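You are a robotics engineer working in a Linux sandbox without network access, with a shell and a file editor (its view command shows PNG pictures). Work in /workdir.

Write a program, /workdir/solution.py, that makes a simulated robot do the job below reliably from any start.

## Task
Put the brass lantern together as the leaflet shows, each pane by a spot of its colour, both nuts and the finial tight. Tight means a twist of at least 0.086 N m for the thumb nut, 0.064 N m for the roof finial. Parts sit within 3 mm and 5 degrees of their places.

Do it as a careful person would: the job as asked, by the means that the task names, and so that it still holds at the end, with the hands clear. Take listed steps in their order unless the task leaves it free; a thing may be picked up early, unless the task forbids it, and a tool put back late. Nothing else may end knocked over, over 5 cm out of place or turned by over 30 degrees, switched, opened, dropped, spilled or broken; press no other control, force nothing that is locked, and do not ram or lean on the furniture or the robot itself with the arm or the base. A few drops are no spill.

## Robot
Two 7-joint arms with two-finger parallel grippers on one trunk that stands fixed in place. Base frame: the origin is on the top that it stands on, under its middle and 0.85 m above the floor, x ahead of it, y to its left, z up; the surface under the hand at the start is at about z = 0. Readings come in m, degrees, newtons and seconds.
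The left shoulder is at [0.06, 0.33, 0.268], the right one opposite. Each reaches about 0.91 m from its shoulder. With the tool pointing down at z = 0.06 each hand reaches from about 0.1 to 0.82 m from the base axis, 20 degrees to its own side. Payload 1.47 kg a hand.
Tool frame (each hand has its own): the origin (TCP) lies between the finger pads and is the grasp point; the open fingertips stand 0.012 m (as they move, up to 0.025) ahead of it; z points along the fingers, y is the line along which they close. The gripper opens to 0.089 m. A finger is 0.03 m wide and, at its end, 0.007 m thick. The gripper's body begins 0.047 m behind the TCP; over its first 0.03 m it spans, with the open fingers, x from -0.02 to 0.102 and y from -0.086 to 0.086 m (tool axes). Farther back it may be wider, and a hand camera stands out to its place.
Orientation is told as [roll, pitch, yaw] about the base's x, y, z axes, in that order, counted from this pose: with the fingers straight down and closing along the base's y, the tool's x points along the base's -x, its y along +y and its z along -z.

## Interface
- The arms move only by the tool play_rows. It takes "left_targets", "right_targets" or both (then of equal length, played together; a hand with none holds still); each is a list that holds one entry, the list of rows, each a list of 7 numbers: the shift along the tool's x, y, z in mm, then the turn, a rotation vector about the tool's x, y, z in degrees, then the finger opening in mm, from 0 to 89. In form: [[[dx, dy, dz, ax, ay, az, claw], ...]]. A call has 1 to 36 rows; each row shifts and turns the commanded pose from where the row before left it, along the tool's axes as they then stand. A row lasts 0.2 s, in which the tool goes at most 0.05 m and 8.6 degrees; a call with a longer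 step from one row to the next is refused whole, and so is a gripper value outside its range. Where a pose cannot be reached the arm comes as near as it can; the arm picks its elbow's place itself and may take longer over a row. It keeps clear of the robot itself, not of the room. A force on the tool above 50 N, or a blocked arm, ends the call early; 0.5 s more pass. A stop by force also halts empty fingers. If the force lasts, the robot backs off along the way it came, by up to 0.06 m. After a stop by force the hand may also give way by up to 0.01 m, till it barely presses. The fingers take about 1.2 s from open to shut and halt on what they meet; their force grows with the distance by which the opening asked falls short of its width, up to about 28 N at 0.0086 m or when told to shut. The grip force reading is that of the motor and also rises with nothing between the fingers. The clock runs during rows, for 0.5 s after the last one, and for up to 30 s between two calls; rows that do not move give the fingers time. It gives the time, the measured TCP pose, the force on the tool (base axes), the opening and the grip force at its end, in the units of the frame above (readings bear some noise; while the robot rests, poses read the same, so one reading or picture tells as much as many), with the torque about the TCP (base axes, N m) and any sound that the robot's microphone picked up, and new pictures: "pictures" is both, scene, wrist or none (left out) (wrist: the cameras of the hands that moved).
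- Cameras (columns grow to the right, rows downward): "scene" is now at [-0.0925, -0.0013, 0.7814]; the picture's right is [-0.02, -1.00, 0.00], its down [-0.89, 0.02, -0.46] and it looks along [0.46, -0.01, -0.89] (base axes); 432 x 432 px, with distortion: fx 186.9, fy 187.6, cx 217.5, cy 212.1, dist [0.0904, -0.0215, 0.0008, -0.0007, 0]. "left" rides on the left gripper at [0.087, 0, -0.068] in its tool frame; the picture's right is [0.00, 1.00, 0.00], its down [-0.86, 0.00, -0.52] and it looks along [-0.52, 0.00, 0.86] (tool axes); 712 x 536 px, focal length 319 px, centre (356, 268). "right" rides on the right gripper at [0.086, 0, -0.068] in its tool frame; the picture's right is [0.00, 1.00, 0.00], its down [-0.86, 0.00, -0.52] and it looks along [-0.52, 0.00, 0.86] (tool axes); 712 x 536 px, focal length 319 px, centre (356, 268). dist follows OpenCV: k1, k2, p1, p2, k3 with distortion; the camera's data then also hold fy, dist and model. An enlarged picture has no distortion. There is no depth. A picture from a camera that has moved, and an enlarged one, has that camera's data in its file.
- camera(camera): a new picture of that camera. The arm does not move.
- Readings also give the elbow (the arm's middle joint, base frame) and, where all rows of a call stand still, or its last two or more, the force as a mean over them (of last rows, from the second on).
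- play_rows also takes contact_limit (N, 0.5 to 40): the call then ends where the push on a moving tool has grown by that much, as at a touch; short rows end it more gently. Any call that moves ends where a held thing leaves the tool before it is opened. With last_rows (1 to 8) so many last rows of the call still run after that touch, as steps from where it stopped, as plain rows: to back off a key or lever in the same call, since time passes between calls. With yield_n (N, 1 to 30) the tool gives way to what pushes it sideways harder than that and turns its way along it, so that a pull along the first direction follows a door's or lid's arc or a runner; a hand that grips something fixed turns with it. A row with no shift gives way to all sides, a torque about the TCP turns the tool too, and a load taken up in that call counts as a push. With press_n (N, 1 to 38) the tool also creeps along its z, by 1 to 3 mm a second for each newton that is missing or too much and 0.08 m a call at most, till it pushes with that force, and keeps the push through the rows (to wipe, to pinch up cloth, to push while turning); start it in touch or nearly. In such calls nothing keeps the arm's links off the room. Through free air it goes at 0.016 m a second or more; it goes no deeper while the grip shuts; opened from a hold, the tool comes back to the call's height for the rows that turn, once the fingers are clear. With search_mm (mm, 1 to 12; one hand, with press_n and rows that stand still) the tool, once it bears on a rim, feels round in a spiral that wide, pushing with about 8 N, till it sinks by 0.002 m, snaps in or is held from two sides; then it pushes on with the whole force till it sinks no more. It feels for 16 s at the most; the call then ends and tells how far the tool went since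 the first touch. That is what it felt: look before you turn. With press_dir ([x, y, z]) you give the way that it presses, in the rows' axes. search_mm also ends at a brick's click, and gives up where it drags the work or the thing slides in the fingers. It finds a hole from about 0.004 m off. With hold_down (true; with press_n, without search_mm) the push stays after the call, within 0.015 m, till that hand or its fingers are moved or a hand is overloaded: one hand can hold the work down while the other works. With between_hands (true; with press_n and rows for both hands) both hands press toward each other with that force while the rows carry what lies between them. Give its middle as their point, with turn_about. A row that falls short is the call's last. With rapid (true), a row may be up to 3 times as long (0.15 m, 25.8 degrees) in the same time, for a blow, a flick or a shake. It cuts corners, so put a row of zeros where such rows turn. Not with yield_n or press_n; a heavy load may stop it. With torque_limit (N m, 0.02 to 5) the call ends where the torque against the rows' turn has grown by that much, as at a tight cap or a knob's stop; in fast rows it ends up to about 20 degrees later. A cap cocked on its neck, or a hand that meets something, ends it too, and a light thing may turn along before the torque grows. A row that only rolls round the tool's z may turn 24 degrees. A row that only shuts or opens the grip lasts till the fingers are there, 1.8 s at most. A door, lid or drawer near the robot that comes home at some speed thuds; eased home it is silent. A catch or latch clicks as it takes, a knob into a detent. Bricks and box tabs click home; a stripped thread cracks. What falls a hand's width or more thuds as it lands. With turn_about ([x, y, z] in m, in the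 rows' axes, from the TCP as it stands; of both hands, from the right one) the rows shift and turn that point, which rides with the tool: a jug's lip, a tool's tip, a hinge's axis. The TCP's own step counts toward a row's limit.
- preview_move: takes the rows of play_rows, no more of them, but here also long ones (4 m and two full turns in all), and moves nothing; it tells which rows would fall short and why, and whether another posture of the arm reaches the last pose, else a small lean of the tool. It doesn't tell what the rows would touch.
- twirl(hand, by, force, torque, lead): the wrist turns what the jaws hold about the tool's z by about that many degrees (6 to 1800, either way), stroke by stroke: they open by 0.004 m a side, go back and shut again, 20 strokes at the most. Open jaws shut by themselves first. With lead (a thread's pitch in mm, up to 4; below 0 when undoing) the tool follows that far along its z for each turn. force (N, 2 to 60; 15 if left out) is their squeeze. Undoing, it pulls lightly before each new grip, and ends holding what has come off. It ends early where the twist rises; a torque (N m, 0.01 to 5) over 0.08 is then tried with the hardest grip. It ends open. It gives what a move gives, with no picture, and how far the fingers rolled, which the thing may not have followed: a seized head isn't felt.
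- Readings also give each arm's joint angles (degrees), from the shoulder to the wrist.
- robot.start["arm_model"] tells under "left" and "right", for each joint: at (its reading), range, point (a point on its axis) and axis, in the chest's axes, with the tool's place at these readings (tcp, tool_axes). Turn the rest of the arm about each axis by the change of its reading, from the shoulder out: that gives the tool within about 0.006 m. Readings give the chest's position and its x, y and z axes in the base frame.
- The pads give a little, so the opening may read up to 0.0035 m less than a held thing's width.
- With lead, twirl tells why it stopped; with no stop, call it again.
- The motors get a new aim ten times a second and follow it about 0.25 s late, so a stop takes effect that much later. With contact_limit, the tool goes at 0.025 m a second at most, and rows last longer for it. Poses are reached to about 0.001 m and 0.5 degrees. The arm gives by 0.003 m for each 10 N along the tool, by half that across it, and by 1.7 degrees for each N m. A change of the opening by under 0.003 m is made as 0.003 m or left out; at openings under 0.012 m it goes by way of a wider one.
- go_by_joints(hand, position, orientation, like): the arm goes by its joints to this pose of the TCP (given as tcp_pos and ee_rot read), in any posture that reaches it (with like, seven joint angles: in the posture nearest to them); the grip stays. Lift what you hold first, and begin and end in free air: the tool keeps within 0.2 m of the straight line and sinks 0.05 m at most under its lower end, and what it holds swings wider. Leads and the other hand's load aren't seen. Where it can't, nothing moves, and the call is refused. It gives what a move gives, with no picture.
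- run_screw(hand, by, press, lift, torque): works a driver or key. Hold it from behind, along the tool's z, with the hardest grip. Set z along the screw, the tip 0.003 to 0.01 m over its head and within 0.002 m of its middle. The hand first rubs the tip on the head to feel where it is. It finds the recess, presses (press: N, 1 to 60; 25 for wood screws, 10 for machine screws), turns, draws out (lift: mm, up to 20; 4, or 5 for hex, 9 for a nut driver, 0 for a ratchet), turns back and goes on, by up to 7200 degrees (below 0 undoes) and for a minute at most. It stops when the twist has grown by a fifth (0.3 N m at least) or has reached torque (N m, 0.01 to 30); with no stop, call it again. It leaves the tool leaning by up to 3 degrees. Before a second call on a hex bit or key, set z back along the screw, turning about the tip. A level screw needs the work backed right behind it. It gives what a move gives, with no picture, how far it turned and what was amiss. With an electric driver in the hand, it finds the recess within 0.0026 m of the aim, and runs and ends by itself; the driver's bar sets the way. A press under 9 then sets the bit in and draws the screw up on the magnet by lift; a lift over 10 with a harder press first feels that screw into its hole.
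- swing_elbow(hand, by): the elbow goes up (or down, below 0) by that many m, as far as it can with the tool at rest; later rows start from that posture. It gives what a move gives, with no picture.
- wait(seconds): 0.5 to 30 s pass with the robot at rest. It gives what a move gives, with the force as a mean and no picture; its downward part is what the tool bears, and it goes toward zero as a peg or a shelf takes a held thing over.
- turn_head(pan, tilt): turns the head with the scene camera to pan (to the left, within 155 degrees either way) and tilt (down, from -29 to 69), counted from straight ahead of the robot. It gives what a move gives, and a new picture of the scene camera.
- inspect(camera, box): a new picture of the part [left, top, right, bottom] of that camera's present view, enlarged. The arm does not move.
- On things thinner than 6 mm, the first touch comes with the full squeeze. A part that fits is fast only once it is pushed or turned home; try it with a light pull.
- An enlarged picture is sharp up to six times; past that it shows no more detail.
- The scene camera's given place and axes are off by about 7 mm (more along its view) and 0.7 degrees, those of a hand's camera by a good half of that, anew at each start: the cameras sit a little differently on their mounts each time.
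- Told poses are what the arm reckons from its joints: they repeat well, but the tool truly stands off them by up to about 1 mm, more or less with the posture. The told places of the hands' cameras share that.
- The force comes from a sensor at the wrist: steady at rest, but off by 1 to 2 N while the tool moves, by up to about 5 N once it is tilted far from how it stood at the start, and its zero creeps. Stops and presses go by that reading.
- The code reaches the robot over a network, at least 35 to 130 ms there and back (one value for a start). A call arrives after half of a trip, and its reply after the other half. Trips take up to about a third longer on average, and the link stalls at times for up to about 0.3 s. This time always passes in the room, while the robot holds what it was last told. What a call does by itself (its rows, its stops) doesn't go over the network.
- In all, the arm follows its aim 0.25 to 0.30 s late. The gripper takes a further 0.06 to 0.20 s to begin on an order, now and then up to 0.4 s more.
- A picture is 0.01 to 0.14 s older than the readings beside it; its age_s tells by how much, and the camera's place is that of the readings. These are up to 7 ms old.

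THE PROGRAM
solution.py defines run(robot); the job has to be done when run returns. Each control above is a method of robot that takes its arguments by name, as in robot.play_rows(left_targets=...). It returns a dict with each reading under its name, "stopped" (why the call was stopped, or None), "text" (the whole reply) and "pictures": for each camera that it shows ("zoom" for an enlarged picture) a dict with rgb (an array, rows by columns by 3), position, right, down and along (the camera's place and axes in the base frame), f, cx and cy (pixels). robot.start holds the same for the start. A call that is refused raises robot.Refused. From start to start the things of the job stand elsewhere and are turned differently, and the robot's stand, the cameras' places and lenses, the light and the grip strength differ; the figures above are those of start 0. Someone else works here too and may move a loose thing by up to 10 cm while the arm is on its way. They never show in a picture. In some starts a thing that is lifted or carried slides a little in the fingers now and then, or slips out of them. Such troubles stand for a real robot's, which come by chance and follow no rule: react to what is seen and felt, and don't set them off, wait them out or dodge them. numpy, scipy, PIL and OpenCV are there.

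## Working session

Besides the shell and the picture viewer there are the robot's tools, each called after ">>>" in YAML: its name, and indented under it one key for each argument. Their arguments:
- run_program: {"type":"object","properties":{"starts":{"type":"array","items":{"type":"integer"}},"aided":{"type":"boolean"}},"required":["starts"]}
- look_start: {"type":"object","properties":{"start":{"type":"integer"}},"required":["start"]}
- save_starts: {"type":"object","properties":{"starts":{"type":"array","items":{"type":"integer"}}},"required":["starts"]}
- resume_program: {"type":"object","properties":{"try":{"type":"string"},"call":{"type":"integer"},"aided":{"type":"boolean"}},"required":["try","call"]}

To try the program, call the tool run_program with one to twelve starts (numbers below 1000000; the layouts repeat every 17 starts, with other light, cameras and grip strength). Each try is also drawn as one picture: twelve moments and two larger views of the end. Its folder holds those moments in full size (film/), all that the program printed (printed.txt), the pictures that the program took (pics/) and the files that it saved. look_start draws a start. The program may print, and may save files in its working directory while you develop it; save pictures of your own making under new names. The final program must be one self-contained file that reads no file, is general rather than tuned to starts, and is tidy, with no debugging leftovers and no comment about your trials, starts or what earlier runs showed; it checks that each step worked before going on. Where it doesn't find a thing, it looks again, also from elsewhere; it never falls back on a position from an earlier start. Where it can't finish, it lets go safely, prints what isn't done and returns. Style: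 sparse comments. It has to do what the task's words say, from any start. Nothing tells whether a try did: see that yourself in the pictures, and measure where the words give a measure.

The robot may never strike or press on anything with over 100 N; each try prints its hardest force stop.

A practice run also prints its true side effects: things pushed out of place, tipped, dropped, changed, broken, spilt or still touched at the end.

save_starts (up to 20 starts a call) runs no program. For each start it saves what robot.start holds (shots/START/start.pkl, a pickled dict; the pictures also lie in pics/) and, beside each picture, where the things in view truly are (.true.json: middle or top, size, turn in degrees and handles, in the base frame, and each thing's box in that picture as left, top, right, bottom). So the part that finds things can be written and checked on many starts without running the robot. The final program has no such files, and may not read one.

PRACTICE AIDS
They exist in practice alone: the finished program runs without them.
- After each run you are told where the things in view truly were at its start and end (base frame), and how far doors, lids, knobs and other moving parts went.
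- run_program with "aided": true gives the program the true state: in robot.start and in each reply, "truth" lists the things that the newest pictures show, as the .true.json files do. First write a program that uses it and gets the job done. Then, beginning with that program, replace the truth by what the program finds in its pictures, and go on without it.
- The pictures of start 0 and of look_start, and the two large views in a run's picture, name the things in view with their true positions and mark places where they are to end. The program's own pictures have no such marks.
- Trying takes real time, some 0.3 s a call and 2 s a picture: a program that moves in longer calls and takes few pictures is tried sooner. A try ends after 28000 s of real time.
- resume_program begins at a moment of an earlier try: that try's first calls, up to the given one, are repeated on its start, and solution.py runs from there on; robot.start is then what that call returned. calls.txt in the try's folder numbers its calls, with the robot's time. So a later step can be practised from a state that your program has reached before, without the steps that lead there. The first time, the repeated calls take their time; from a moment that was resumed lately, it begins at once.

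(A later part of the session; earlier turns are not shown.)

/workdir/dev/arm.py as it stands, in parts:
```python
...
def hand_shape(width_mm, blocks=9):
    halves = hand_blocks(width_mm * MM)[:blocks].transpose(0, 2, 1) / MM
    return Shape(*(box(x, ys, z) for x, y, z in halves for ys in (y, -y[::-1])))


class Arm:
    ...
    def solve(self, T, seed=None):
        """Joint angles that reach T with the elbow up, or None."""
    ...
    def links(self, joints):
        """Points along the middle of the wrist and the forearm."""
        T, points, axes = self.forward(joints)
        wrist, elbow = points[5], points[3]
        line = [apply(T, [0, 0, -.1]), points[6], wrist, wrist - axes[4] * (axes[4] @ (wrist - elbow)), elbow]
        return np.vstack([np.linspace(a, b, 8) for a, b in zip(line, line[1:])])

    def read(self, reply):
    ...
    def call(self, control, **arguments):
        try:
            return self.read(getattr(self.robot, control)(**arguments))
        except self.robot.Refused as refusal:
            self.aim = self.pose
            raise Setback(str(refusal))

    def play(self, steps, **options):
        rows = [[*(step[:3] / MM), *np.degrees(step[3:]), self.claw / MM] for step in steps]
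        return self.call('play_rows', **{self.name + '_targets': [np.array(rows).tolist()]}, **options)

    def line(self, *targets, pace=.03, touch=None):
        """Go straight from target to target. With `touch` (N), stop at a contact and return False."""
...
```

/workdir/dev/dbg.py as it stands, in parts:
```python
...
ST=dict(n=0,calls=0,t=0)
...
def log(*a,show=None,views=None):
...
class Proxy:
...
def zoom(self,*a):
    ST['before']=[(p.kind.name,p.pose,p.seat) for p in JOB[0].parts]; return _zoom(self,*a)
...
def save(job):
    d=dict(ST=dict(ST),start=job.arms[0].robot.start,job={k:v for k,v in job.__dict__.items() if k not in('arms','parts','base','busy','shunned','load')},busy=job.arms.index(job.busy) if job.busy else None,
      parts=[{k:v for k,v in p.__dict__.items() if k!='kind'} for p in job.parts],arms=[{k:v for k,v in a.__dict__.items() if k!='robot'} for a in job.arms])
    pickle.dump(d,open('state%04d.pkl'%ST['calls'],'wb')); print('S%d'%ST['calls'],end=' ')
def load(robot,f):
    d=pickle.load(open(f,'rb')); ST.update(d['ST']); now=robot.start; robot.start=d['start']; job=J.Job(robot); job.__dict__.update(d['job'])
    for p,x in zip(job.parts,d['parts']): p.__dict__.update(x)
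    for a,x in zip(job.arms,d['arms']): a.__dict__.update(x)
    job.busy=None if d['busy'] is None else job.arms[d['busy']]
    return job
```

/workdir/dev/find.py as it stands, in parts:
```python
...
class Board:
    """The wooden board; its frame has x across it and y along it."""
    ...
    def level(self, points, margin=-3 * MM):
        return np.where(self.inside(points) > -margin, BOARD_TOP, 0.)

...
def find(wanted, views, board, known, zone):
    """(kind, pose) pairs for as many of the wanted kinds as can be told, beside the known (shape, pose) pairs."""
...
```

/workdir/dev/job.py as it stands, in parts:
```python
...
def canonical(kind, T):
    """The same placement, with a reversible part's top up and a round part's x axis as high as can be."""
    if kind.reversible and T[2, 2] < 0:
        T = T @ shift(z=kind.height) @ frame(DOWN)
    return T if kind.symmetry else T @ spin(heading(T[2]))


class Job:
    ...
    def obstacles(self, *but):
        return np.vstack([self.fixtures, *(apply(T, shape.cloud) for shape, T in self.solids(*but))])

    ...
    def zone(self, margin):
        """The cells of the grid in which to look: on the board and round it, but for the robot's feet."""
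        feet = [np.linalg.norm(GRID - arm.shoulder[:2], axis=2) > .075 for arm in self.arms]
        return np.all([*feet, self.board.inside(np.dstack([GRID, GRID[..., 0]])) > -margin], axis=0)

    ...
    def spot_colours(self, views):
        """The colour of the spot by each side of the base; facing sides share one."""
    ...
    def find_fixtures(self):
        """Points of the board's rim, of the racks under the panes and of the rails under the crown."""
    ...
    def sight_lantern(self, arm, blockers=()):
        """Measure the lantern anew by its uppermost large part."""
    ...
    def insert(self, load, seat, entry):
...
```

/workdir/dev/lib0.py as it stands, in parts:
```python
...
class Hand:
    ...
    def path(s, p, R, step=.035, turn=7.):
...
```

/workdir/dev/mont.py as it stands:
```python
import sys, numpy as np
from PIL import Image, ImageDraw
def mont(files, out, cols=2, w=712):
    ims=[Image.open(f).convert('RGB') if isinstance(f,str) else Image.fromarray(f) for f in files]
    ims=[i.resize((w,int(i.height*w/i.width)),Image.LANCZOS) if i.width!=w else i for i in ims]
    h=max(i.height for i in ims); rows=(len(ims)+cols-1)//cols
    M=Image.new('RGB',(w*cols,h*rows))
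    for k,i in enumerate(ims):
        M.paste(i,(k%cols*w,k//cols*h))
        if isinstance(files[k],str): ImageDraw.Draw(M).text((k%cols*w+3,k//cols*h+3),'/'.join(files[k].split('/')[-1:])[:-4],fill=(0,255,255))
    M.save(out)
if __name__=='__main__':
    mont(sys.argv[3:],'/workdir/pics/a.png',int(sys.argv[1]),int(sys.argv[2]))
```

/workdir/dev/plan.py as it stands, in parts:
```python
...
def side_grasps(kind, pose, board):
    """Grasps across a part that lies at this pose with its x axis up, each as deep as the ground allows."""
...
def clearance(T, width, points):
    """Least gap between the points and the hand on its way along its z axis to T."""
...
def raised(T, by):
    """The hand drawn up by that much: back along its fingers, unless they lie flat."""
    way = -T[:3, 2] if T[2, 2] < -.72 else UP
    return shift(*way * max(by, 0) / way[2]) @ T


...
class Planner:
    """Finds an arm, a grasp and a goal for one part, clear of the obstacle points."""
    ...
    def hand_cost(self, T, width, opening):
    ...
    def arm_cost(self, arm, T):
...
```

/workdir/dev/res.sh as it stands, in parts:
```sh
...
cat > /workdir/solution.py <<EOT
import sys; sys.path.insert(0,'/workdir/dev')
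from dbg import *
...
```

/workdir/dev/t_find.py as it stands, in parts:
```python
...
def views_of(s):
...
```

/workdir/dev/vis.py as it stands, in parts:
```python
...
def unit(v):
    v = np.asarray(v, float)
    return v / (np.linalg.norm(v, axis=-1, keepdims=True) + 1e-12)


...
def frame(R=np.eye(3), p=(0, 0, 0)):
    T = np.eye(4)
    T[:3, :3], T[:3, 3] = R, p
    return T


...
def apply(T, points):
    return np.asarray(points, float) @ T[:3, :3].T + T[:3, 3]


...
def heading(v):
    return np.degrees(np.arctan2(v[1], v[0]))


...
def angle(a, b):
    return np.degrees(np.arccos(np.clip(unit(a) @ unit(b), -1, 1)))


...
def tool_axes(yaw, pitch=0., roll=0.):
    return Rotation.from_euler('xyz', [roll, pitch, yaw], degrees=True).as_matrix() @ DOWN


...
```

View /workdir/pics/a.png

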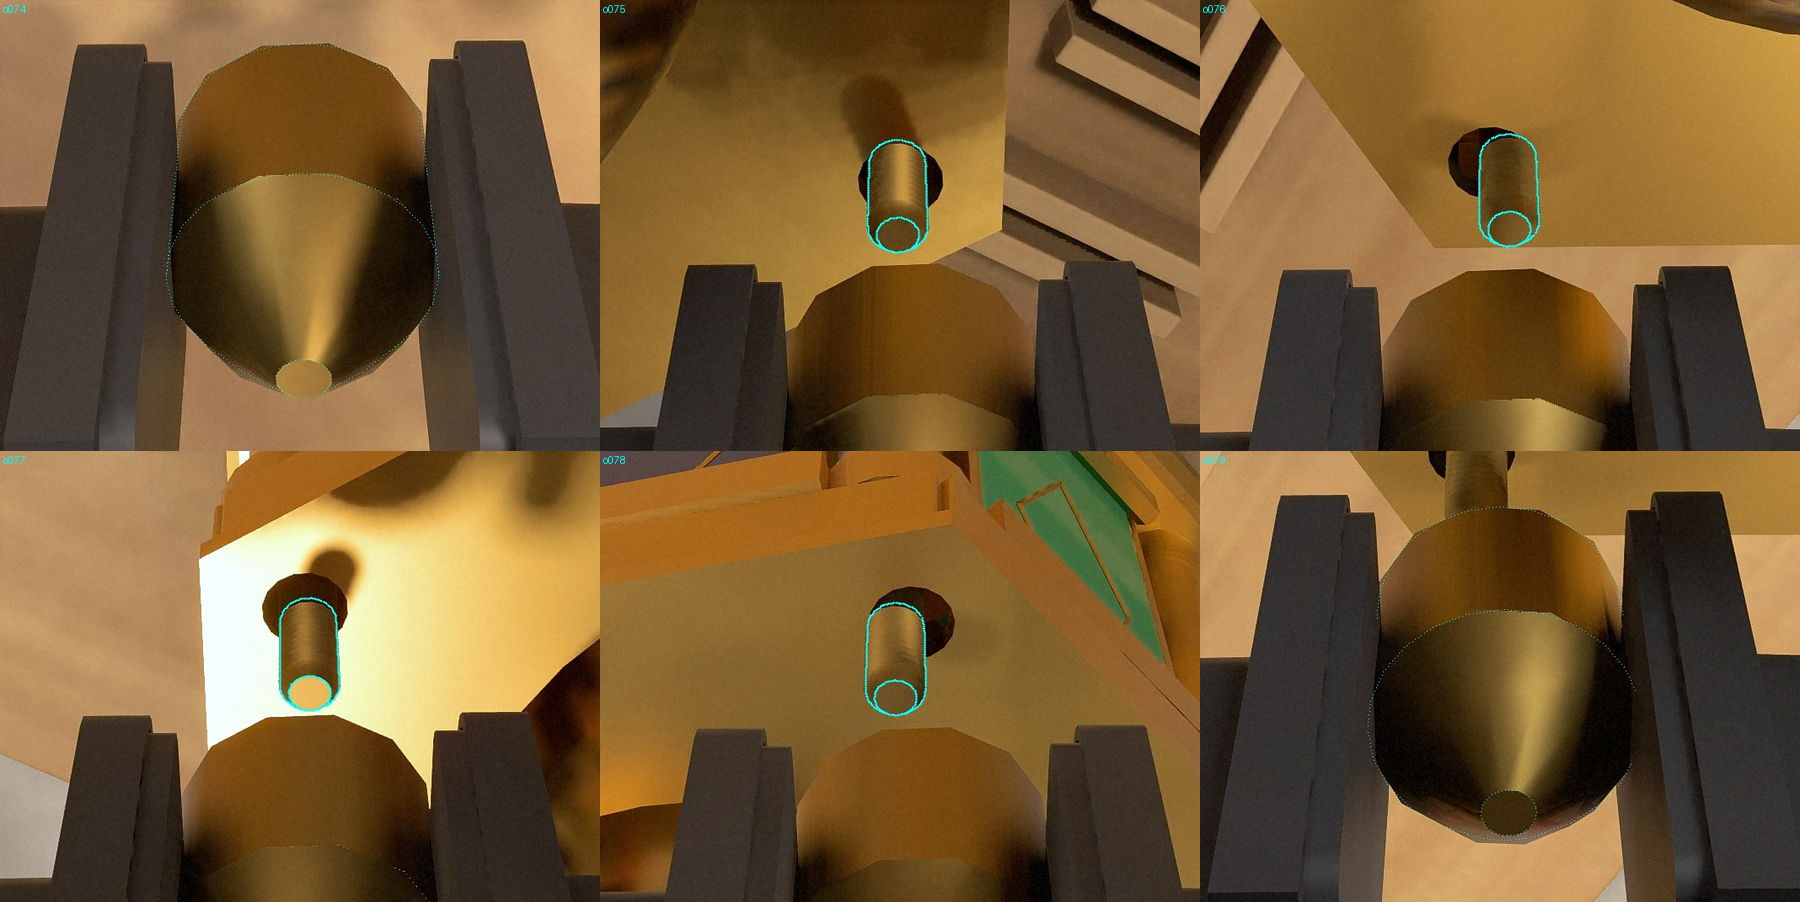

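```bash
cd /workdir/dev
cat > /workdir/solution.py <<'E'
import sys; sys.path.insert(0,'/workdir/dev')
from dbg import *
from job import *
def short(r): return {k: v for k, v in r.items() if not k.startswith(('left_', 'right_', 'chest', 'head', 'text', 'pict'))}
def run(robot):
    job=load(Proxy(robot),'/workdir/runs/023_start0/state0482.pkl')
    try:
        arm=job.arms[1]
        tip,h,aim=pickle.load(open('/workdir/runs/023_start0/tip.pkl','rb'))
        H=lambda yaw,dz,d=(0,0): frame(tool_axes(yaw),tip+[d[0],d[1],h+dz])
        def rep(n,r): log(n,(arm.pose[:3,3]-tip-[0,0,h])*1e3,arm.force,r['right_moment'],arm.width,short(r))
        def look():
            P=arm.pose@frame(DOWN,[0,0,h]); v=arm.zoom(apply(P,NUT.shape.cloud)); log('look',show=(v,NUT.shape,P))
        arm.line(H(-60,.001,(.0015,-.001)),pace=.01)
        r=arm.play([np.zeros(6)]*5,press_n=8,search_mm=3); rep('search',r); print(r['text'][:600]); look()
        for _ in range(4):
            r=arm.call('twirl',hand='right',by=720,force=15,torque=.11,lead=1.); rep('twirl',r); look()
            if r['stopped']: break
        print(r['text'][:600])
    except Exception: print(traceback.format_exc()[-500:])
E
```

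```text
(no output)
```

>>> resume_program:
  try: "023_start0"
  call: 482

```text
start 0: the program ran to its end; ended at 1055 s after 11 calls; force stops 0; side effects: none; picture: runs/024_start0/film.png
truly, at the start (base frame, m): lantern base middle [0.292, 0.015, 0.075], turned -90.0 degrees; candle cup middle [0.212, 0.14, 0.024], turned -90.0 degrees; short candle middle [0.362, 0.338, 0.037], turned 38.0 degrees; lantern column middle [0.207, 0.345, 0.05], turned -90.0 degrees; lantern column middle [0.207, 0.3, 0.05], turned -90.0 degrees; lantern column middle [0.207, 0.255, 0.05], turned -90.0 degrees; lantern column middle [0.257, 0.345, 0.05], turned -90.0 degrees; lantern column middle [0.257, 0.3, 0.05], turned -90.0 degrees; lantern column middle [0.257, 0.255, 0.05], turned -90.0 degrees; slotted crown middle [0.332, 0.19, 0.024], turned -90.0 degrees; red pane middle [0.198, -0.195, 0.059], turned -90.0 degrees; green pane middle [0.238, -0.12, 0.059], turned -90.0 degrees; blue pane middle [0.278, -0.195, 0.059], turned -90.0 degrees; red pane middle [0.278, -0.12, 0.059], turned -90.0 degrees; green pane middle [0.238, -0.195, 0.059], turned -90.0 degrees; blue pane middle [0.198, -0.12, 0.059], turned -90.0 degrees
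truly, at the end (base frame, m): lantern base middle [0.29, 0.012, 0.075], turned -89.0 degrees; lantern column middle [0.292, -0.054, 0.065], turned -160.0 degrees; lantern column middle [0.231, 0.043, 0.066], turned -110.0 degrees; lantern column middle [0.348, -0.021, 0.066], turned 50.0 degrees; lantern column middle [0.234, -0.023, 0.066], turned -25.0 degrees; slotted crown middle [0.29, 0.011, 0.107], turned 92.0 degrees; green pane middle [0.262, -0.04, 0.075], turned -29.0 degrees; red pane middle [0.232, 0.01, 0.075], turned -89.0 degrees; blue pane middle [0.318, -0.038, 0.075], turned -148.0 degrees; lantern roof middle [0.288, 0.011, 0.148], turned 91.0 degrees; thumb nut middle [0.262, -0.305, 0.022], turned 37.0 degrees; thumb nut middle [0.291, -0.054, 0.138], turned 175.0 degrees; roof finial middle [0.144, -0.239, 0.015], turned 145.0 degrees; lantern board middle [0.292, 0.015, 0.013], turned -90.0 degrees; lantern leaflet middle [0.511, 0.538, 0.133], turned -90.0 degrees; dough ball middle [0.321, 0.799, 0.017]
truly, parts that move: olive pitter plunger slides from 0 (shut) to 44 (open) mm: -0 at the start, -0 to -0 on the way, -0 at the end; nut cracker lever turns from 0 (shut) to 115 (open) degrees: 115 at the start, 115 to 115 on the way, 115 at the end; orange press lever turns from 0 (shut) to 115 (open) degrees: 115 at the start, 115 to 115 on the way, 115 at the end; quern stone turns from 0 (shut) to 360 (open) degrees: 0 at the start, 0 to 0 on the way, 0 at the end
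it sank and bears again, or is held from two sides; the commanded pose is now the measured one 
484/902 search [-0.4 -2.9 -8.3] [0.3000 0.1000 0.3000] [-0.16 0.07 -0.01] 0.02 {'stopped': 'stopped in row 5 (right hand): it sank and bears again, or is held from two sides; the commanded pose is now the measured one', 't': 902.4, "right joints allow a turn about the tool's z of": [230.0, -160.0], 'the right tool went since the first touch': [-0.0012, -0.0023, -0.0009], 'stopped in row 5 (right hand)': 'it sank and bears again, or is held from two sides; the commanded pose is now the measured one'} 
t: 902.4
left_tcp_pos: [0.3401, 0.599, 0.3582]
left_ee_rot: [0.0, 0.2, 100.0]
left_ft_force: [0.1, -0.5, 0.2]
left_mean force: [0.09, -0.62, -0.05]
left_moment: [0.06, 0.02, 0.0]
left_width: 0.0107
left_gripper_force: 0.0
left_joint angles: [-41.2, -17.1, -2.3, 113.1, -0.5, 84.1, -123.3]
left_elbow: [0.0319, 0.3081, 0.564]
right_tcp_pos: [0.2912, -0.0539, 0.1606]
right_ee_rot: [0.0, 0.1, -59.6]
right_ft_force: [0.3, 0.1, 0.3]
right_mean force: [-0.49, 0.32, 7.31]
right_moment: [-0.16, 0.07, -0.01]
right_width: 0.02
right_gripper_force: 27.4
right_joint angles: [139.3, -76.4, -68.7, 138.8, -65.
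485/902 look #79
486/943 twirl [-0.3 -3.5 -8.7] [0.4 1.0 0.2] [-0.19 0.06 0] 0.0307 {'stopped': None, 't': 943.4, 'fingers rolled': 720.0, 'strokes': 5} 
487/943 look #80
488/992 twirl [-0.1 -3.9 -11.8] [0.7 1.0 0.2] [-0.19 0.1 -0.02] 0.0307 {'stopped': None, 't': 992.3, 'fingers rolled': 720.0, 'strokes': 5} 
489/992 look #81
490/1043 twirl [-0.7 -3.0 -13.5] [0.6 1.1 0.3] [-0.21 0.08 -0.02] 0.0307 {'stopped': None, 't': 1042.7, 'fingers rolled': 720.0, 'strokes': 6} 
491/1043 look #82
492/1055 twirl [-0.6 -3.0 -13.7] [0.6 1.1 0.4] [-0.21 0.08 0] 0.0307 {'stopped': 'the twist at the wrist rose to the torque asked for', 't': 1055.3, 'fingers rolled': 1.0, 'strokes': 2} 
493/1055 look #83
t: 1055.3
left_tcp_pos: [0.3401, 0.599, 0.3582]
left_ee_rot: [0.0, 0.2, 100.0]
left_ft_force: [-0.1, -0.4, -0.4]
left_mean force: [-0.08, -0.49, -0.13]
left_moment: [0.05, 0.0, 0.01]
left_width: 0.0107
left_gripper_force: 0.0
left_joint angles: [-41.1, -17.1, -2.4, 113.1, -0.5, 84.1, -123.3]
left_elbow: [0.031, 0.3081, 0.563]
right_tcp_pos: [0.291, -0.054, 0.1552]
right_ee_rot: [-0.1, 0.7, 107.9]
right_ft_force: [0.6, 1.1, 0.4]
right_mean force: [0.54, 1.19, 0.37]
right_moment: [-0.21, 0.08, 0.0]
right_width: 0.0307
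right_gripper_force: 0.0
right_joint angles: [5.5, -21.0, 43.8, 145.0, 17.5, 5
```

```bash
cd /workdir; python dev/mont.py 3 600 runs/024_start0/o0{79,80,81,82,83}.jpg runs/024_start0/film.png
```

```text
(no output)
```

View /workdir/pics/a.png

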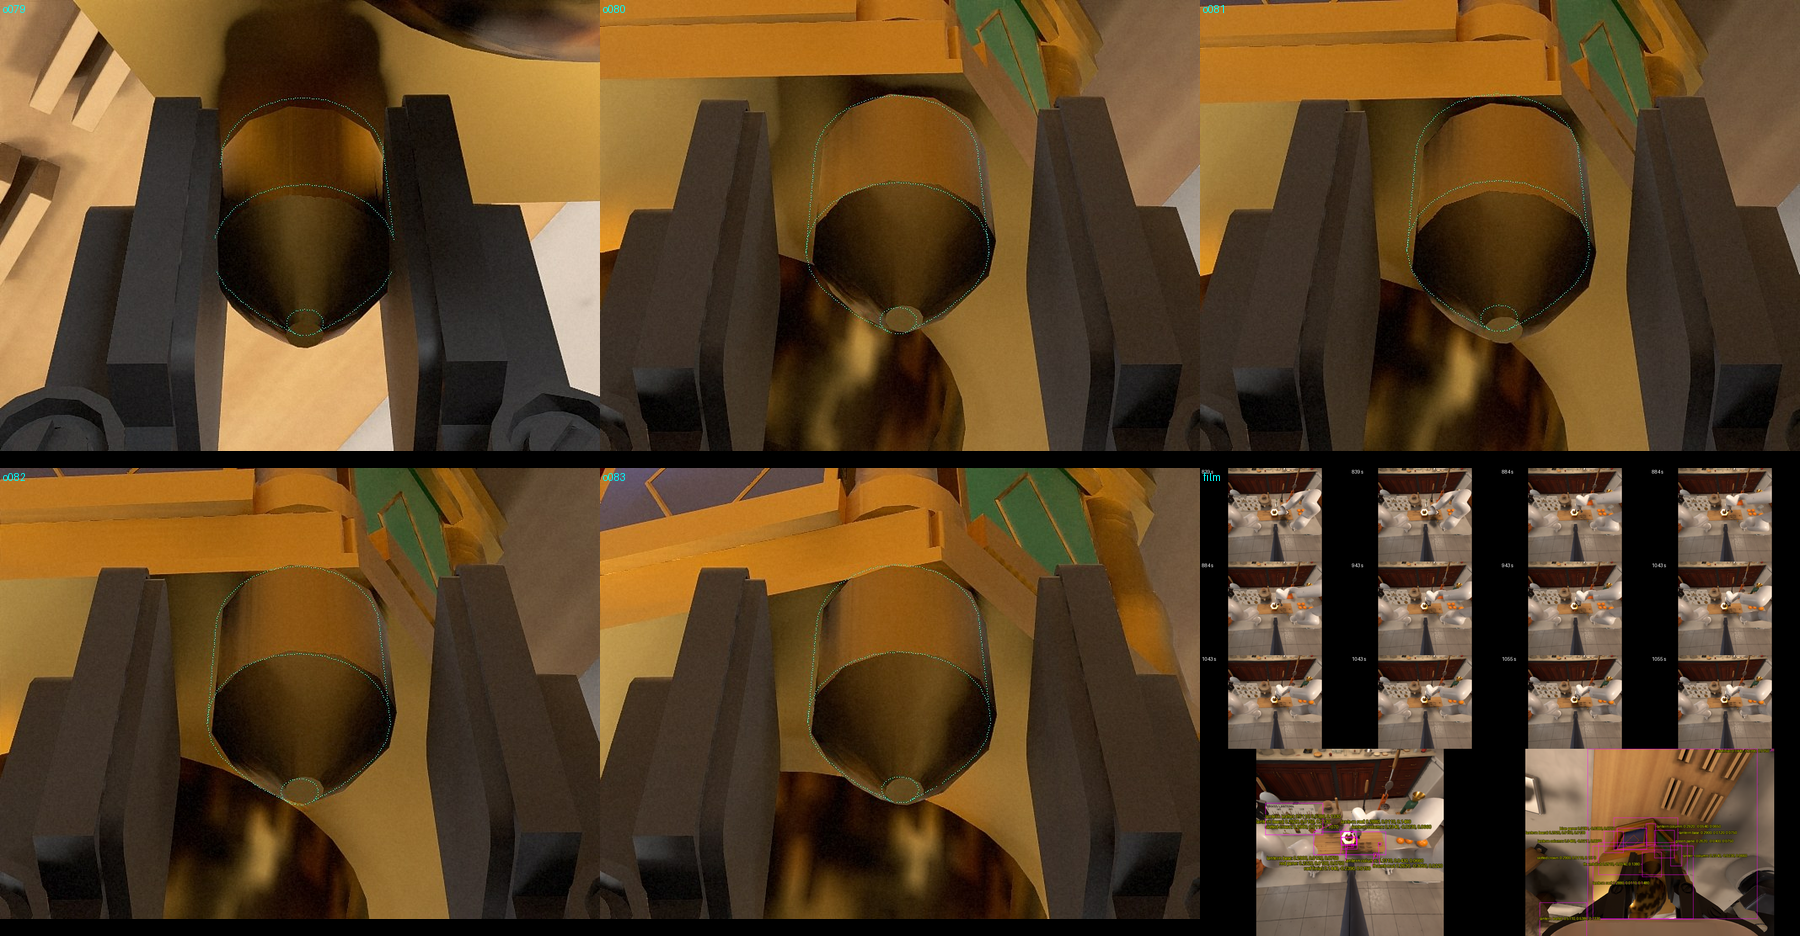

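```bash
cd /workdir/dev
cat > /workdir/solution.py <<'E'
import sys; sys.path.insert(0,'/workdir/dev')
from dbg import *
from job import *
def short(r): return {k: v for k, v in r.items() if not k.startswith(('left_', 'right_', 'chest', 'head', 'text', 'pict'))}
def run(robot):
    job=load(Proxy(robot),'/workdir/runs/023_start0/state0482.pkl')
    try:
        arm=job.arms[1]; arm.claw=.0307
        tip,h,aim=pickle.load(open('/workdir/runs/023_start0/tip.pkl','rb'))
        def rep(n,r): log(n,(arm.pose[:3,3]-tip-[0,0,h])*1e3,r['right_ee_rot'][2],r['right_moment'],arm.width,short(r))
        for q in (.11,.14,.17,.2,.25,.3,.4):
            r=arm.call('twirl',hand='right',by=90,force=15,torque=q,lead=1.); rep(q,r)
            job.sight_lantern(arm)
    except Exception: print(traceback.format_exc()[-500:])
E
```

```text
(no output)
```

>>> resume_program:
  try: "024_start0"
  call: 493

```text
start 0: the program ran to its end; ended at 1162 s after 14 calls; force stops 0; side effects: none; picture: runs/025_start0/film.png
truly, at the start (base frame, m): lantern base middle [0.292, 0.015, 0.075], turned -90.0 degrees; candle cup middle [0.212, 0.14, 0.024], turned -90.0 degrees; short candle middle [0.362, 0.338, 0.037], turned 38.0 degrees; lantern column middle [0.207, 0.345, 0.05], turned -90.0 degrees; lantern column middle [0.207, 0.3, 0.05], turned -90.0 degrees; lantern column middle [0.207, 0.255, 0.05], turned -90.0 degrees; lantern column middle [0.257, 0.345, 0.05], turned -90.0 degrees; lantern column middle [0.257, 0.3, 0.05], turned -90.0 degrees; lantern column middle [0.257, 0.255, 0.05], turned -90.0 degrees; slotted crown middle [0.332, 0.19, 0.024], turned -90.0 degrees; red pane middle [0.198, -0.195, 0.059], turned -90.0 degrees; green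 pane middle [0.238, -0.12, 0.059], turned -90.0 degrees; blue pane middle [0.278, -0.195, 0.059], turned -90.0 degrees; red pane middle [0.278, -0.12, 0.059], turned -90.0 degrees; green pane middle [0.238, -0.195, 0.059], turned -90.0 degrees; blue pane middle [0.198, -0.12, 0.059], turned -90.0 degrees
truly, at the end (base frame, m): lantern base middle [0.29, 0.012, 0.075], turned -89.0 degrees; lantern column middle [0.292, -0.054, 0.065], turned -160.0 degrees; lantern column middle [0.231, 0.043, 0.066], turned -110.0 degrees; lantern column middle [0.348, -0.021, 0.065], turned 50.0 degrees; lantern column middle [0.234, -0.023, 0.065], turned -25.0 degrees; slotted crown middle [0.29, 0.011, 0.107], turned 91.0 degrees; green pane middle [0.262, -0.04, 0.075], turned -29.0 degrees; red pane middle [0.232, 0.01, 0.075], turned -89.0 degrees; blue pane middle [0.318, -0.038, 0.075], turned -149.0 degrees; lantern roof middle [0.289, 0.011, 0.148], turned 91.0 degrees; thumb nut middle [0.262, -0.305, 0.022], turned 37.0 degrees; thumb nut middle [0.291, -0.054, 0.138], turned 151.0 degrees; roof finial middle [0.144, -0.239, 0.015], turned 145.0 degrees; lantern board middle [0.292, 0.015, 0.013], turned -90.0 degrees; lantern leaflet middle [0.511, 0.538, 0.133], turned -90.0 degrees; dough ball middle [0.321, 0.799, 0.017]
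483/1067 0.11 [-0.2 -3.0 -13.8] 103.5 [-0.19 0.07 -0.02] 0.0307 {'stopped': 'the twist at the wrist rose to the torque asked for', 't': 1067.0, 'fingers rolled': 1.0, 'strokes': 2} 
484/1067 lantern roof [0.2869 0.0112 0.1117] d [-2.6 4.1 -0.5 -0.2 -0.1 1.4] 0.4082 #79
485/1080 0.14 [-0.1 -2.9 -13.9] 100.2 [-0.2 0.07 -0.01] 0.0307 {'stopped': 'the twist at the wrist rose to the torque asked for', 't': 1079.7, 'fingers rolled': 1.0, 'strokes': 2} 
486/1080 lantern roof [0.2870 0.0111 0.1118] d [-0.1 -0.1 0.1 -0.2 -0.0 -0.1] 0.3845 #80
487/1092 0.17 [-0.1 -2.7 -14.0] 96.5 [-0.2 0.08 -0.01] 0.0307 {'stopped': 'the twist at the wrist rose to the torque asked for', 't': 1092.2, 'fingers rolled': 1.0, 'strokes': 2} 
488/1092 lantern roof [0.2869 0.0113 0.1115] d [0.1 0.2 -0.2 0.0 0.0 0.0] 0.394 #81
489/1104 0.2 [-0.1 -2.5 -14.1] 92.5 [-0.19 0.06 -0.02] 0.0307 {'stopped': 'the twist at the wrist rose to the torque asked for', 't': 1103.9, 'fingers rolled': 1.0, 'strokes': 2} 
490/1104 lantern roof [0.2871 0.0116 0.1115] d [0.3 -0.3 -0.0 0.0 0.0 -0.0] 0.3854 #82
491/1116 0.25 [-0.4 -2.2 -14.3] 87 [-0.2 0.09 -0.02] 0.0307 {'stopped': 'the twist at the wrist rose to the torque asked for', 't': 1116.3, 'fingers rolled': 1.0, 'strokes': 2} 
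492/1116 lantern roof [0.2870 0.0113 0.1113] d [-0.3 0.1 -0.2 0.1 -0.0 0.1] 0.3821 #83
493/1139 0.3 [-0.1 -3.3 -14.8] 55.7 [-0.2 0.11 -0.02] 0.0307 {'stopped': None, 't': 1139.1, 'fingers rolled': 90.0, 'strokes': 3} 
494/1139 lantern roof [0.2873 0.0116 0.1116] d [0.2 -0.3 0.3 -0.0 -0.0 -0.2] 0.4635 #84
495/1162 0.4 [-0.3 -3.3 -15.6] 85.6 [-0.2 0.07 0] 0.0318 {'stopped': None, 't': 1162.1, 'fingers rolled': 90.0, 'strokes': 2} 
496/1162 lantern roof [0.2870 0.0114 0.1113] d [-0.1 0.3 -0.3 0.0 0.0 -0.1] 0.3936 #85
```

```bash
cd /workdir/dev
cat t_plan.py; ls ../runs/013_start*/ ../runs/017_start*/ | head -70; python - <<'E'
import pickle,glob,numpy as np
np.set_printoptions(precision=3,suppress=True,linewidth=200)
import data
print(open('data.py').read()); print(open('t_find.py').read()); print(open('tf.sh').read())
E
```

```text
from dbg import *
from job import *
class Fake:
    Refused=Exception; start=None
def pick(self,arm,part,grasp,views=()): return inv(grasp.pose)
def insert(self,arm,part,grasp,held,seat,entry): part.seat=seat; part.pose=self.base.pose@seat; self.busy=arm
def set_down(self,arm,part,grasp,held,goal):
    R = align(goal[:3, 2], UP) @ goal[:3, :3] if goal[2, 2] > .8 else goal[:3, :3]
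    part.pose = canonical(part.kind, self.board.rest(part.kind, R, apply(goal, part.kind.middle * [1, 1, goal[2, 2] < .8])[:2])); self.busy=arm
Job.pick=pick; Job.insert=insert; Job.set_down=set_down; Job.examine=lambda s,p:[]
for f in sys.argv[1:]:
    job=load(Fake(),f); print('==',f, [p.kind.name for p in job.parts if p.pose is None])
    job.parts=[p for p in job.parts if p.pose is not None]
    for kind in STEPS:
        if not [p for p in job.parts if p.kind is kind and p.seat is None]: continue
        ST['t']=time.process_time()
        try: job.fit_one(kind)
        except Setback as e:
            print('!!',e); part=[p for p in job.parts if p.kind is kind and p.seat is None][0]; part.seat=job.seats(kind)[0][0]; part.pose=job.base.pose@part.seat
../runs/013_start1/:
calls.txt
film
film.png
pics
printed.txt
solution.py
state0112.pkl
views0112.pkl

../runs/013_start11/:
calls.txt
film
film.png
pics
printed.txt
solution.py
state0112.pkl
views0112.pkl

../runs/013_start13/:
calls.txt
film
film.png
pics
printed.txt
solution.py
state0113.pkl
views0113.pkl

../runs/013_start3/:
calls.txt
film
film.png
pics
printed.txt
solution.py
state0113.pkl
views0113.pkl

../runs/013_start6/:
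calls.txt
film
film.png
pics
printed.txt
solution.py
state0113.pkl
views0113.pkl

../runs/013_start9/:
calls.txt
film
film.png
pics
printed.txt
solution.py
state0113.pkl
views0113.pkl

../runs/017_start0/:
calls.txt
film
film.png
o001.jpg
o002.jpg
o003.jpg
o004.jpg
o005.jpg
o006.jpg
import pickle, json, glob, numpy as np
def D(s): return f'/workdir/runs/{"006" if s<9 else "007"}_start{s}/'
def load(s,n): return pickle.load(open(D(s)+n+'.pkl','rb'))
def truth(s):
    seen={}
    for c in ['scene','right','left']:
        for t in json.load(open(f'/workdir/shots/{s}/pics/000_{c}.true.json'))['things']: seen[(t['name'],tuple(t['centre']))]=t
    return list(seen.values())

from dims import *
from find import *
import time
cv2.setNumThreads(1)
def views_of(s):
    vs={}
    t=truth(s)[0]; T0=shift(*t['centre'][:2],.012)@spin(t['yaw'])
    try: Xs=pickle.load(open(f'/tmp/X{s}.pkl','rb'))
    except Exception:
        Xs={}
        for h in ('left','right'):
            X=np.eye(4); T=T0
            if s==11: T=shift(.4195,-.003,.011)@frame(turn([0,1,0],8))@spin(t['yaw'])
            for it in range(2):
                v=[View(load(s,f'{h}_c{i}'),X) for i in range(4)]
                r=[fit(BASE.shape,T,[a],spread(5,2),reach=8*MM if it==0 else 2*MM) for a in v]
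                X,T=handeye(v,[a for a,b in r])
            if s!=11: X=X@frame(p=np.array([0,.516,-.857])*(.012-T[2,3]))
            Xs[h]=X; print(s,h,(untwist(X)/spread(1,1)).round(2),(T[:3,3]-T0[:3,3]).round(4),[round(float(b),2) for a,b in r])
        pickle.dump(Xs,open(f'/tmp/X{s}.pkl','wb'))
    for h in ('left','right'):
        for n in ('wide','s0','s1'):
            v=View(load(s,f'{h}_{n}'),Xs[h])
            if n=='wide': white=white_of(v)
            v.masks=paints(v,white); vs[h,n]=v
    return vs
if __name__=='__main__':
  for s in map(int,sys.argv[1:]):
    vs=views_of(s); t0=time.process_time()
    B=Board([vs['left','wide'],vs['right','wide']]); V=list(vs.values())
    known=[]; out=[]; tr=truth(s)
    zone=B.inside(np.dstack([GRID,GRID[...,0]]))>-.13; find.log=[]
    F=find(KIT,V,B,[],zone)
    for k in set(KIT):
        if sum(f[0] is k for f in F)<KIT.count(k): out.append(k.name+' MISSING '+str([(c.round(2).tolist(),round(float(a),2),round(float(b),2)) for nm,c,a,b in find.log if nm==k.name and b>.1][-3:]))
    for k,T in F:
            known.append((k.shape,T)); c=apply(T,k.middle); sh,ag=[(a,b) for nm,cc,a,b in find.log if (cc==c).all()][0]
            e=[np.linalg.norm((c-t['centre'])[:2]) for t in tr if k.name in t['name'] and not (k is CANDLE and 'cup' in t['name'])]
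            if e and min(e)<.004 and sh*ag>.3 and T[2,2]>.99 or k is ROOF and ag>.7 or k in(NUT,FINIAL) and abs(T[2,2])<.15 and sh*ag>.4: continue
            out.append(f"{k.name} {'e%.0f'%(min(e)*1000) if e else '%.2f,%.2f'%tuple(c[:2])} t{angle(T[:3,2],UP):.0f} s{sh*100:.0f} a{ag*100:.0f}")
    print(s,'%.0fs'%(time.process_time()-t0),' | '.join(out),flush=True)
    mont([draw(v,known) for v in V],f'/workdir/pics/f{s}.png',3,600)

export OMP_NUM_THREADS=1; (python t_find.py 0 1 2 3 4 5 6 7 > /tmp/o1 2>&1 &  python t_find.py 8 9 10 11 12 13 14 15 16 > /tmp/o2 2>&1; wait); cat /tmp/o1 /tmp/o2
```

```bash
cd /workdir/dev; mkdir -p states; cat > mkstates.py <<'E'
from dbg import *
import t_find, data
from job import *
class Fake:
    Refused=Exception
for s in map(int,sys.argv[1:]):
    r=Fake(); r.start=pickle.load(open(f'/workdir/shots/{s}/start.pkl','rb'))
    job=Job(r); vs=t_find.views_of(s); V=list(vs.values())
    job.board=Board([vs['left','wide'],vs['right','wide']])
    t0=time.process_time()
    for k,T in find(KIT,V,job.board,[],job.zone(.18)):
        next(p for p in job.parts if p.kind is k and p.pose is None).pose=canonical(k,T)
    job.colours=job.spot_colours(V); job.fixtures=job.find_fixtures()
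    print(s,round(time.process_time()-t0),'board',job.board.pose[:2,3].round(3),' '.join('%s:%s'%(p.kind.name,'NONE' if p.pose is None else '%.0f,%.0f/%.0f/%.0f'%(*apply(p.pose,p.kind.middle)[:2]*1e3,angle(p.pose[:3,2],UP),heading(p.pose[:3,0 if p.kind.large else 2]))) for p in job.parts if p.pose is None or p.kind in (BASE,ROOF,NUT,FINIAL,CUP,CANDLE)))
    ST['calls']=s; os.chdir('states'); save(job); os.chdir('..')
E
export OMP_NUM_THREADS=1; (python mkstates.py 0 1 2 3 4 5 6 7 > /tmp/o1 2>&1 &  python mkstates.py 8 9 10 11 12 13 14 15 16 > /tmp/o2 2>&1; wait); cat /tmp/o1 /tmp/o2 | sed 's/^S[0-9]* //'
```

```text
0 19 board [0.292 0.017] base:292,15/0/91 roof:380,-322/8/13 cup:212,140/1/13 finial:143,-241/94/-35 nut:366,-155/90/10 candle:363,339/1/-120 nut:400,8/89/-169
1 20 board [ 0.283 -0.087] base:340,-98/0/-14 roof:392,-412/7/42 cup:205,39/2/12 finial:NONE nut:296,-283/86/-58 candle:260,320/1/-72 nut:388,-240/83/94
2 18 board [0.292 0.016] base:292,15/0/90 roof:333,-279/0/-0 cup:213,139/1/9 finial:119,-244/87/-175 nut:409,-59/87/41 candle:325,377/1/-67 nut:397,-181/87/-102
3 21 board [0.293 0.065] base:293,65/0/90 roof:417,-253/7/114 cup:161,195/34/-180 finial:210,-204/91/-22 nut:401,-39/88/25 candle:218,470/89/90 nut:462,-84/87/-81
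4 14 board [0.292 0.016] base:292,15/0/90 roof:291,-379/8/4 cup:159,267/29/-179 finial:147,-400/92/-5 nut:396,-141/87/116 candle:217,211/1/-43 nut:345,-92/87/-132
5 13 board [0.293 0.017] base:291,15/0/90 roof:346,-329/1/-24 cup:211,140/1/15 finial:201,-259/92/-78 nut:398,-49/86/-121 candle:290,315/1/-64 nut:423,-134/87/-79
6 18 board [0.293 0.016] base:293,15/0/90 roof:395,-319/7/11 cup:405,-49/1/-148 finial:138,-234/92/-46 nut:336,-165/89/-174 candle:202,426/89/89 nut:474,-231/86/-137
7 17 board [0.289 0.021] base:406,11/0/91 roof:344,-338/1/3 cup:271,-26/1/24 finial:201,-279/92/148 nut:327,-169/85/42 candle:310,310/1/-75 nut:374,-125/87/-104
8 18 board [0.293 0.014] base:374,5/0/-11 roof:377,-295/1/88 cup:213,139/2/15 finial:175,-279/89/-85 nut:382,-141/87/113 candle:336,368/1/-85 nut:307,-168/88/-64
9 19 board [0.293 0.017] base:224,24/0/4 roof:408,-333/7/41 cup:442,-137/86/177 finial:212,-349/92/9 nut:334,-36/88/166 candle:213,202/1/-46 nut:309,-183/89/179
10 24 board [0.293 0.014] base:233,5/0/-14 roof:360,-311/1/6 cup:212,139/2/5 finial:211,-281/90/106 nut:370,12/85/-85 candle:212,199/1/-33 nut:438,-127/88/135
11 19 board [0.293 0.018] base:429,-3/8/69 roof:321,-329/0/92 cup:263,57/1/31 finial:126,-234/88/132 nut:356,-180/87/-11 candle:321,365/1/-76 nut:444,-114/87/50
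12 18 board [ 0.291 -0.086] base:403,-91/0/8 roof:406,-383/1/106 cup:229,-132/1/10 finial:209,-394/92/14 nut:329,-222/87/32 candle:315,211/0/-48 nut:427,-247/77/-127
13 16 board [ 0.292 -0.083] base:228,-109/0/-1 roof:379,-422/8/97 cup:407,-122/2/-167 finial:193,-436/90/176 nut:388,-250/84/49 candle:305,326/89/90 nut:400,-181/87/-30
14 13 board [ 0.293 -0.084] base:293,-84/0/90 roof:405,-425/7/-47 cup:190,38/1/7 finial:139,-444/88/175 nut:328,-282/87/-17 candle:361,213/1/-101 nut:375,-257/87/-101
15 17 board [0.292 0.067] base:292,65/0/90 roof:298,-290/0/67 cup:320,-49/0/95 finial:150,-176/91/28 nut:402,-82/88/-161 candle:255,451/1/-62 nut:307,-93/85/83
16 13 board [ 0.291 -0.065] base:383,-70/0/6 roof:340,-403/0/10 cup:182,104/2/-15 finial:157,-454/90/166 nut:387,-235/87/-18 candle:291,298/1/-67 nut:383,-181/86/117
```

```bash
cd /workdir/dev; cat > t_dbg.py <<'E'
from dbg import *
from job import *
from collections import Counter
class Fake:
    Refused=Exception; start=None
job=load(Fake(),'../runs/021_start0/state0480.pkl')
arm=job.arms[1]
z=np.array([0.4096,-0.7094,-0.5736]); y=unit(np.cross(z,UP))
for y in (y,-y):
  T=frame(np.c_[np.cross(y,z),y,z],[.3515,-.2735,.06]); print('x',T[:3,0]); q=arm.solve(T); print(None if q is None else np.degrees(q))
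  if q is None: continue
  for h in (.1,.15,.2,.25,.3):
    r=arm.solve(raised(T,h),q); print(h,None if r is None else np.degrees(r))
print(np.degrees(arm.limits))
# finial
part=[p for p in job.parts if p.kind is FINIAL][0]
pl=Planner(job.arms,job.board,job.obstacles(part),[],FINIAL.tip)
gs=side_grasps(FINIAL,part.pose,job.board); print(len(gs),part.pose[:3,3],part.pose[:3,2],pl.height)
for g in gs:
    T=part.pose@g.pose; h=pl.hand_cost(T,g.width,g.opening)
    if h<np.inf:
        o=[]
        for a in job.arms:
            low=a.solve(T); high=None if low is None else a.solve(raised(T,pl.height-T[2,3]),low)
            o.append('nolow' if low is None else 'nohigh' if high is None else '%.1f idle %.3f'%(pl.arm_cost(a,T),pl.idle[a].query(np.vstack([a.links(low),a.links(high)]))[0].min()))
        print(g.slope,T[:3,2].round(2),T[:3,0].round(1),round(h,1),o)
E
python t_dbg.py
```

```text
x [ 0.2868 -0.4967  0.8192]
[ 44.7815   4.2161  -0.3865 156.3168 -64.202   61.7499 158.4977]
0.1 [ 44.6908 -16.9465   2.4191 157.3294 -54.3682  72.7411 140.1209]
0.15 [ 44.9957 -24.5868   3.3403 155.0024 -51.1825  78.9646 132.0898]
0.2 [ 45.4288 -29.9146   3.8791 151.0465 -49.3221  85.1369 125.0759]
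0.25 [ 45.6777 -33.1365   4.3397 145.7634 -48.4801  90.9343 118.8401]
0.3 [ 45.6212 -34.5898   4.8576 139.3987 -48.3749  96.2473 113.0992]
x [-0.2868  0.4967 -0.8192]
[ 44.7749   4.2014  -0.3836 156.3256 -64.2025  61.7516 -21.5089]
0.1 [ 44.6854 -16.9618   2.4216 157.3356 -54.367   72.7438 -39.8886]
0.15 [ 44.9904 -24.601    3.3426 155.007  -51.1817  78.9675 -47.9201]
0.2 [ 45.4235 -29.9272   3.8811 151.0496 -49.3218  85.1398 -54.9339]
0.25 [ 45.6723 -33.1474   4.3416 145.7653 -48.4803  90.9367 -61.1696]
0.3 [ 45.6155 -34.599    4.8595 139.3994 -48.3755  96.2491 -66.9102]
[[-170.9893 -111.9893 -170.9893    1.0107 -170.9893  -90.9893 -170.9893]
 [ 170.9893  113.9893  170.9893  176.9893  170.9893  173.9893  170.9893]]
160 [ 0.1247 -0.2267  0.0169] [ 0.8242 -0.5655 -0.0294] 0.24827536735469263
```

```bash
cd /workdir/dev; cat > t_dbg.py <<'E'
from dbg import *
from job import *
class Fake:
    Refused=Exception; start=None
job=load(Fake(),'../runs/021_start0/state0480.pkl')
part=[p for p in job.parts if p.kind is FINIAL][0]
pl=Planner(job.arms,job.board,job.obstacles(part),[],FINIAL.tip)
gs=side_grasps(FINIAL,part.pose,job.board)
for g in gs:
    T=part.pose@g.pose
    if g.opening>.036 or T[:3,0]@part.pose[:3,2]<0: continue
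    corners = np.vstack([apply(T, hand_shape(round(w / MM)).points) for w in (g.width, g.opening)])
    o=[]
    for a in job.arms:
        low=a.solve(T); high=None if low is None else a.solve(raised(T,pl.height-T[2,3]),low)
        o.append('nolow' if low is None else 'nohigh' if high is None else '%.1f idle %.3f'%(pl.arm_cost(a,T),pl.idle[a].query(np.vstack([a.links(low),a.links(high)]))[0].min()))
    print(g.slope,T[:3,2].round(2),'gr %.1f obs %.1f trunk %.1f'%(1e3*(corners[:, 2] - pl.board.level(corners, 0)).min(),1e3*clearance(T,g.opening,pl.obstacles),1e3*clearance(T,g.opening,pl.trunk)),o)
E
python t_dbg.py; python mont.py 2 800 ../runs/006_start0/pics/*zoom.png 2>/dev/null; ls ../runs/006_start0/pics ../runs/017_start0/pics | head -40
```

```text
None [ 0.39 -0.27 -0.88] gr 1.5 obs 11.7 trunk 9.1 ['inf idle 0.155', 'nolow']
None [ 0.29 -0.42 -0.86] gr 1.5 obs 8.2 trunk -18.1 ['inf idle 0.177', 'nolow']
None [ 0.49 -0.12 -0.86] gr 1.5 obs 13.4 trunk 30.9 ['inf idle 0.128', 'nolow']
None [ 0.19 -0.56 -0.81] gr 1.5 obs 3.7 trunk 47.8 ['inf idle 0.201', 'inf idle 0.331']
None [ 0.59  0.02 -0.81] gr 1.5 obs 19.7 trunk -2.6 ['inf idle 0.106', 'nolow']
None [ 0.19 -0.13 -0.97] gr 1.5 obs 7.5 trunk 53.9 ['inf idle 0.136', 'nolow']
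None [ 0.08 -0.3  -0.95] gr 1.5 obs 8.4 trunk 55.8 ['inf idle 0.167', 'nolow']
None [ 0.3   0.03 -0.95] gr 1.5 obs 14.6 trunk 17.4 ['inf idle 0.090', 'nolow']
None [-0.03 -0.46 -0.89] gr 1.5 obs 2.2 trunk 67.8 ['2.7 idle 0.198', '3.3 idle 0.395']
None [ 0.41  0.19 -0.89] gr 1.5 obs 14.7 trunk -9.0 ['inf idle 0.069', 'nolow']
None [-0.02  0.02 -1.  ] gr 4.0 obs 7.9 trunk 53.9 ['inf idle 0.123', 'nolow']
None [-0.14 -0.16 -0.98] gr 1.5 obs 8.4 trunk 55.8 ['inf idle 0.165', 'nolow']
None [ 0.09  0.19 -0.98] gr 1.5 obs 6.6 trunk 0.2 ['inf idle 0.047', 'nolow']
None [-0.25 -0.32 -0.91] gr 1.5 obs 7.5 trunk 67.8 ['2.9 idle 0.198', '3.3 idle 0.469']
None [ 0.21  0.35 -0.91] gr 1.5 obs 13.6 trunk -24.6 ['nohigh', 'nolow']
None [-0.17  0.11 -0.98] gr 1.5 obs 7.9 trunk 53.9 ['inf idle 0.138', 'nolow']
None [-0.28 -0.05 -0.96] gr 1.5 obs 8.4 trunk 58.3 ['inf idle 0.169', 'nolow']
None [-0.05  0.28 -0.96] gr 1.5 obs 8.9 trunk 22.1 ['nohigh', 'nolow']
None [-0.39 -0.22 -0.89] gr 1.5 obs 7.5 trunk 67.8 ['2.6 idle 0.201', '3.1 idle 0.529']
None [ 0.06  0.44 -0.89] gr 1.5 obs 13.3 trunk 2.5 ['nohigh', 'nolow']
None [-0.24  0.16 -0.96] gr 1.5 obs 7.9 trunk 53.9 ['inf idle 0.143', 'nolow']
None [-0.35 -0.   -0.94] gr 1.5 obs 8.4 trunk 60.1 ['inf idle 0.174', 'nolow']
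None [-0.12  0.33 -0.94] gr 1.5 obs 9.5 trunk 30.9 ['nohigh', 'nolow']
None [-0.46 -0.16 -0.87] gr 1.5 obs 5.1 trunk 67.8 ['2.3 idle 0.203', '2.9 idle 0.559']
None [-0.01  0.48 -0.87] gr 1.5 obs 13.3 trunk 15.9 ['nohigh', 'nolow']
None [-0.3   0.21 -0.93] gr 1.5 obs 7.9 trunk 53.9 ['nohigh', 'nolow']
None [-0.41  0.05 -0.91] gr 1.5 obs 8.2 trunk 61.9 ['inf idle 0.179', 'nolow']
None [-0.19  0.37 -0.91] gr 1.5 obs 9.9 trunk 35.7 ['nohigh', 'nolow']
None [-0.52 -0.11 -0.85] gr 1.5 obs 4.6 trunk 67.8 ['2.0 idle 0.207', '2.7 idle 0.573']
None [-0.09  0.52 -0.85] gr 1.5 obs 13.5 trunk 21.4 ['nohigh', 'nolow']
30 [-0.43  0.3  -0.85] gr 1.5 obs -5.6 trunk 53.9 ['nohigh', 'nolow']
30 [-0.53  0.15 -0.83] gr 1.5 obs -4.9 trunk 63.7 ['nohigh', '3.4 idle 0.612']
30 [-0.33  0.45 -0.83] gr 1.5 obs 0.7 trunk 38.8 ['nohigh', 'nolow']
None [-0.63  0.01 -0.78] gr 1.5 obs -4.4 trunk 67.8 ['nohigh', '2.2 idle 0.594']
None [-0.23  0.59 -0.78] gr 1.5 obs 6.2 trunk 34.6 ['nolow', 'nolow']
35 [-0.49  0.34 -0.8 ] gr 1.3 obs -10.5 trunk 53.9 ['nohigh', 'nolow']
35 [-0.59  0.2  -0.78] gr 1.1 obs -10.8 trunk 63.7 ['nohigh', '2.9 idle 0.620']
35 [-0.4   0.48 -0.78] gr 1.1 obs -6.7 trunk 44.3 ['nolow', 'nolow']
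None [-0.68  0.06 -0.73] gr 0.5 obs -10.9 trunk 67.8 ['nohigh', '2.1 idle 0.602']
None [-0.3   0.61 -0.73] gr 0.5 obs -1.2 trunk 34.6 ['nolow', 'nolow']
../runs/006_start0/pics:
000_left.json
000_left.png
000_right.json
000_right.png
000_scene.json
000_scene.png
005_left.json
005_left.png
006_zoom.json
006_zoom.png
008_zoom.json
008_zoom.png
010_zoom.json
010_zoom.png
013_zoom.json
013_zoom.png
015_zoom.json
015_zoom.png
018_zoom.json
018_zoom.png
022_right.json
022_right.png
023_zoom.json
023_zoom.png
025_zoom.json
025_zoom.png
028_zoom.json
028_zoom.png
030_zoom.json
030_zoom.png
033_zoom.json
033_zoom.png
035_zoom.json
035_zoom.png

../runs/017_start0/pics:
000_left.json
000_left.png
000_right.json
```

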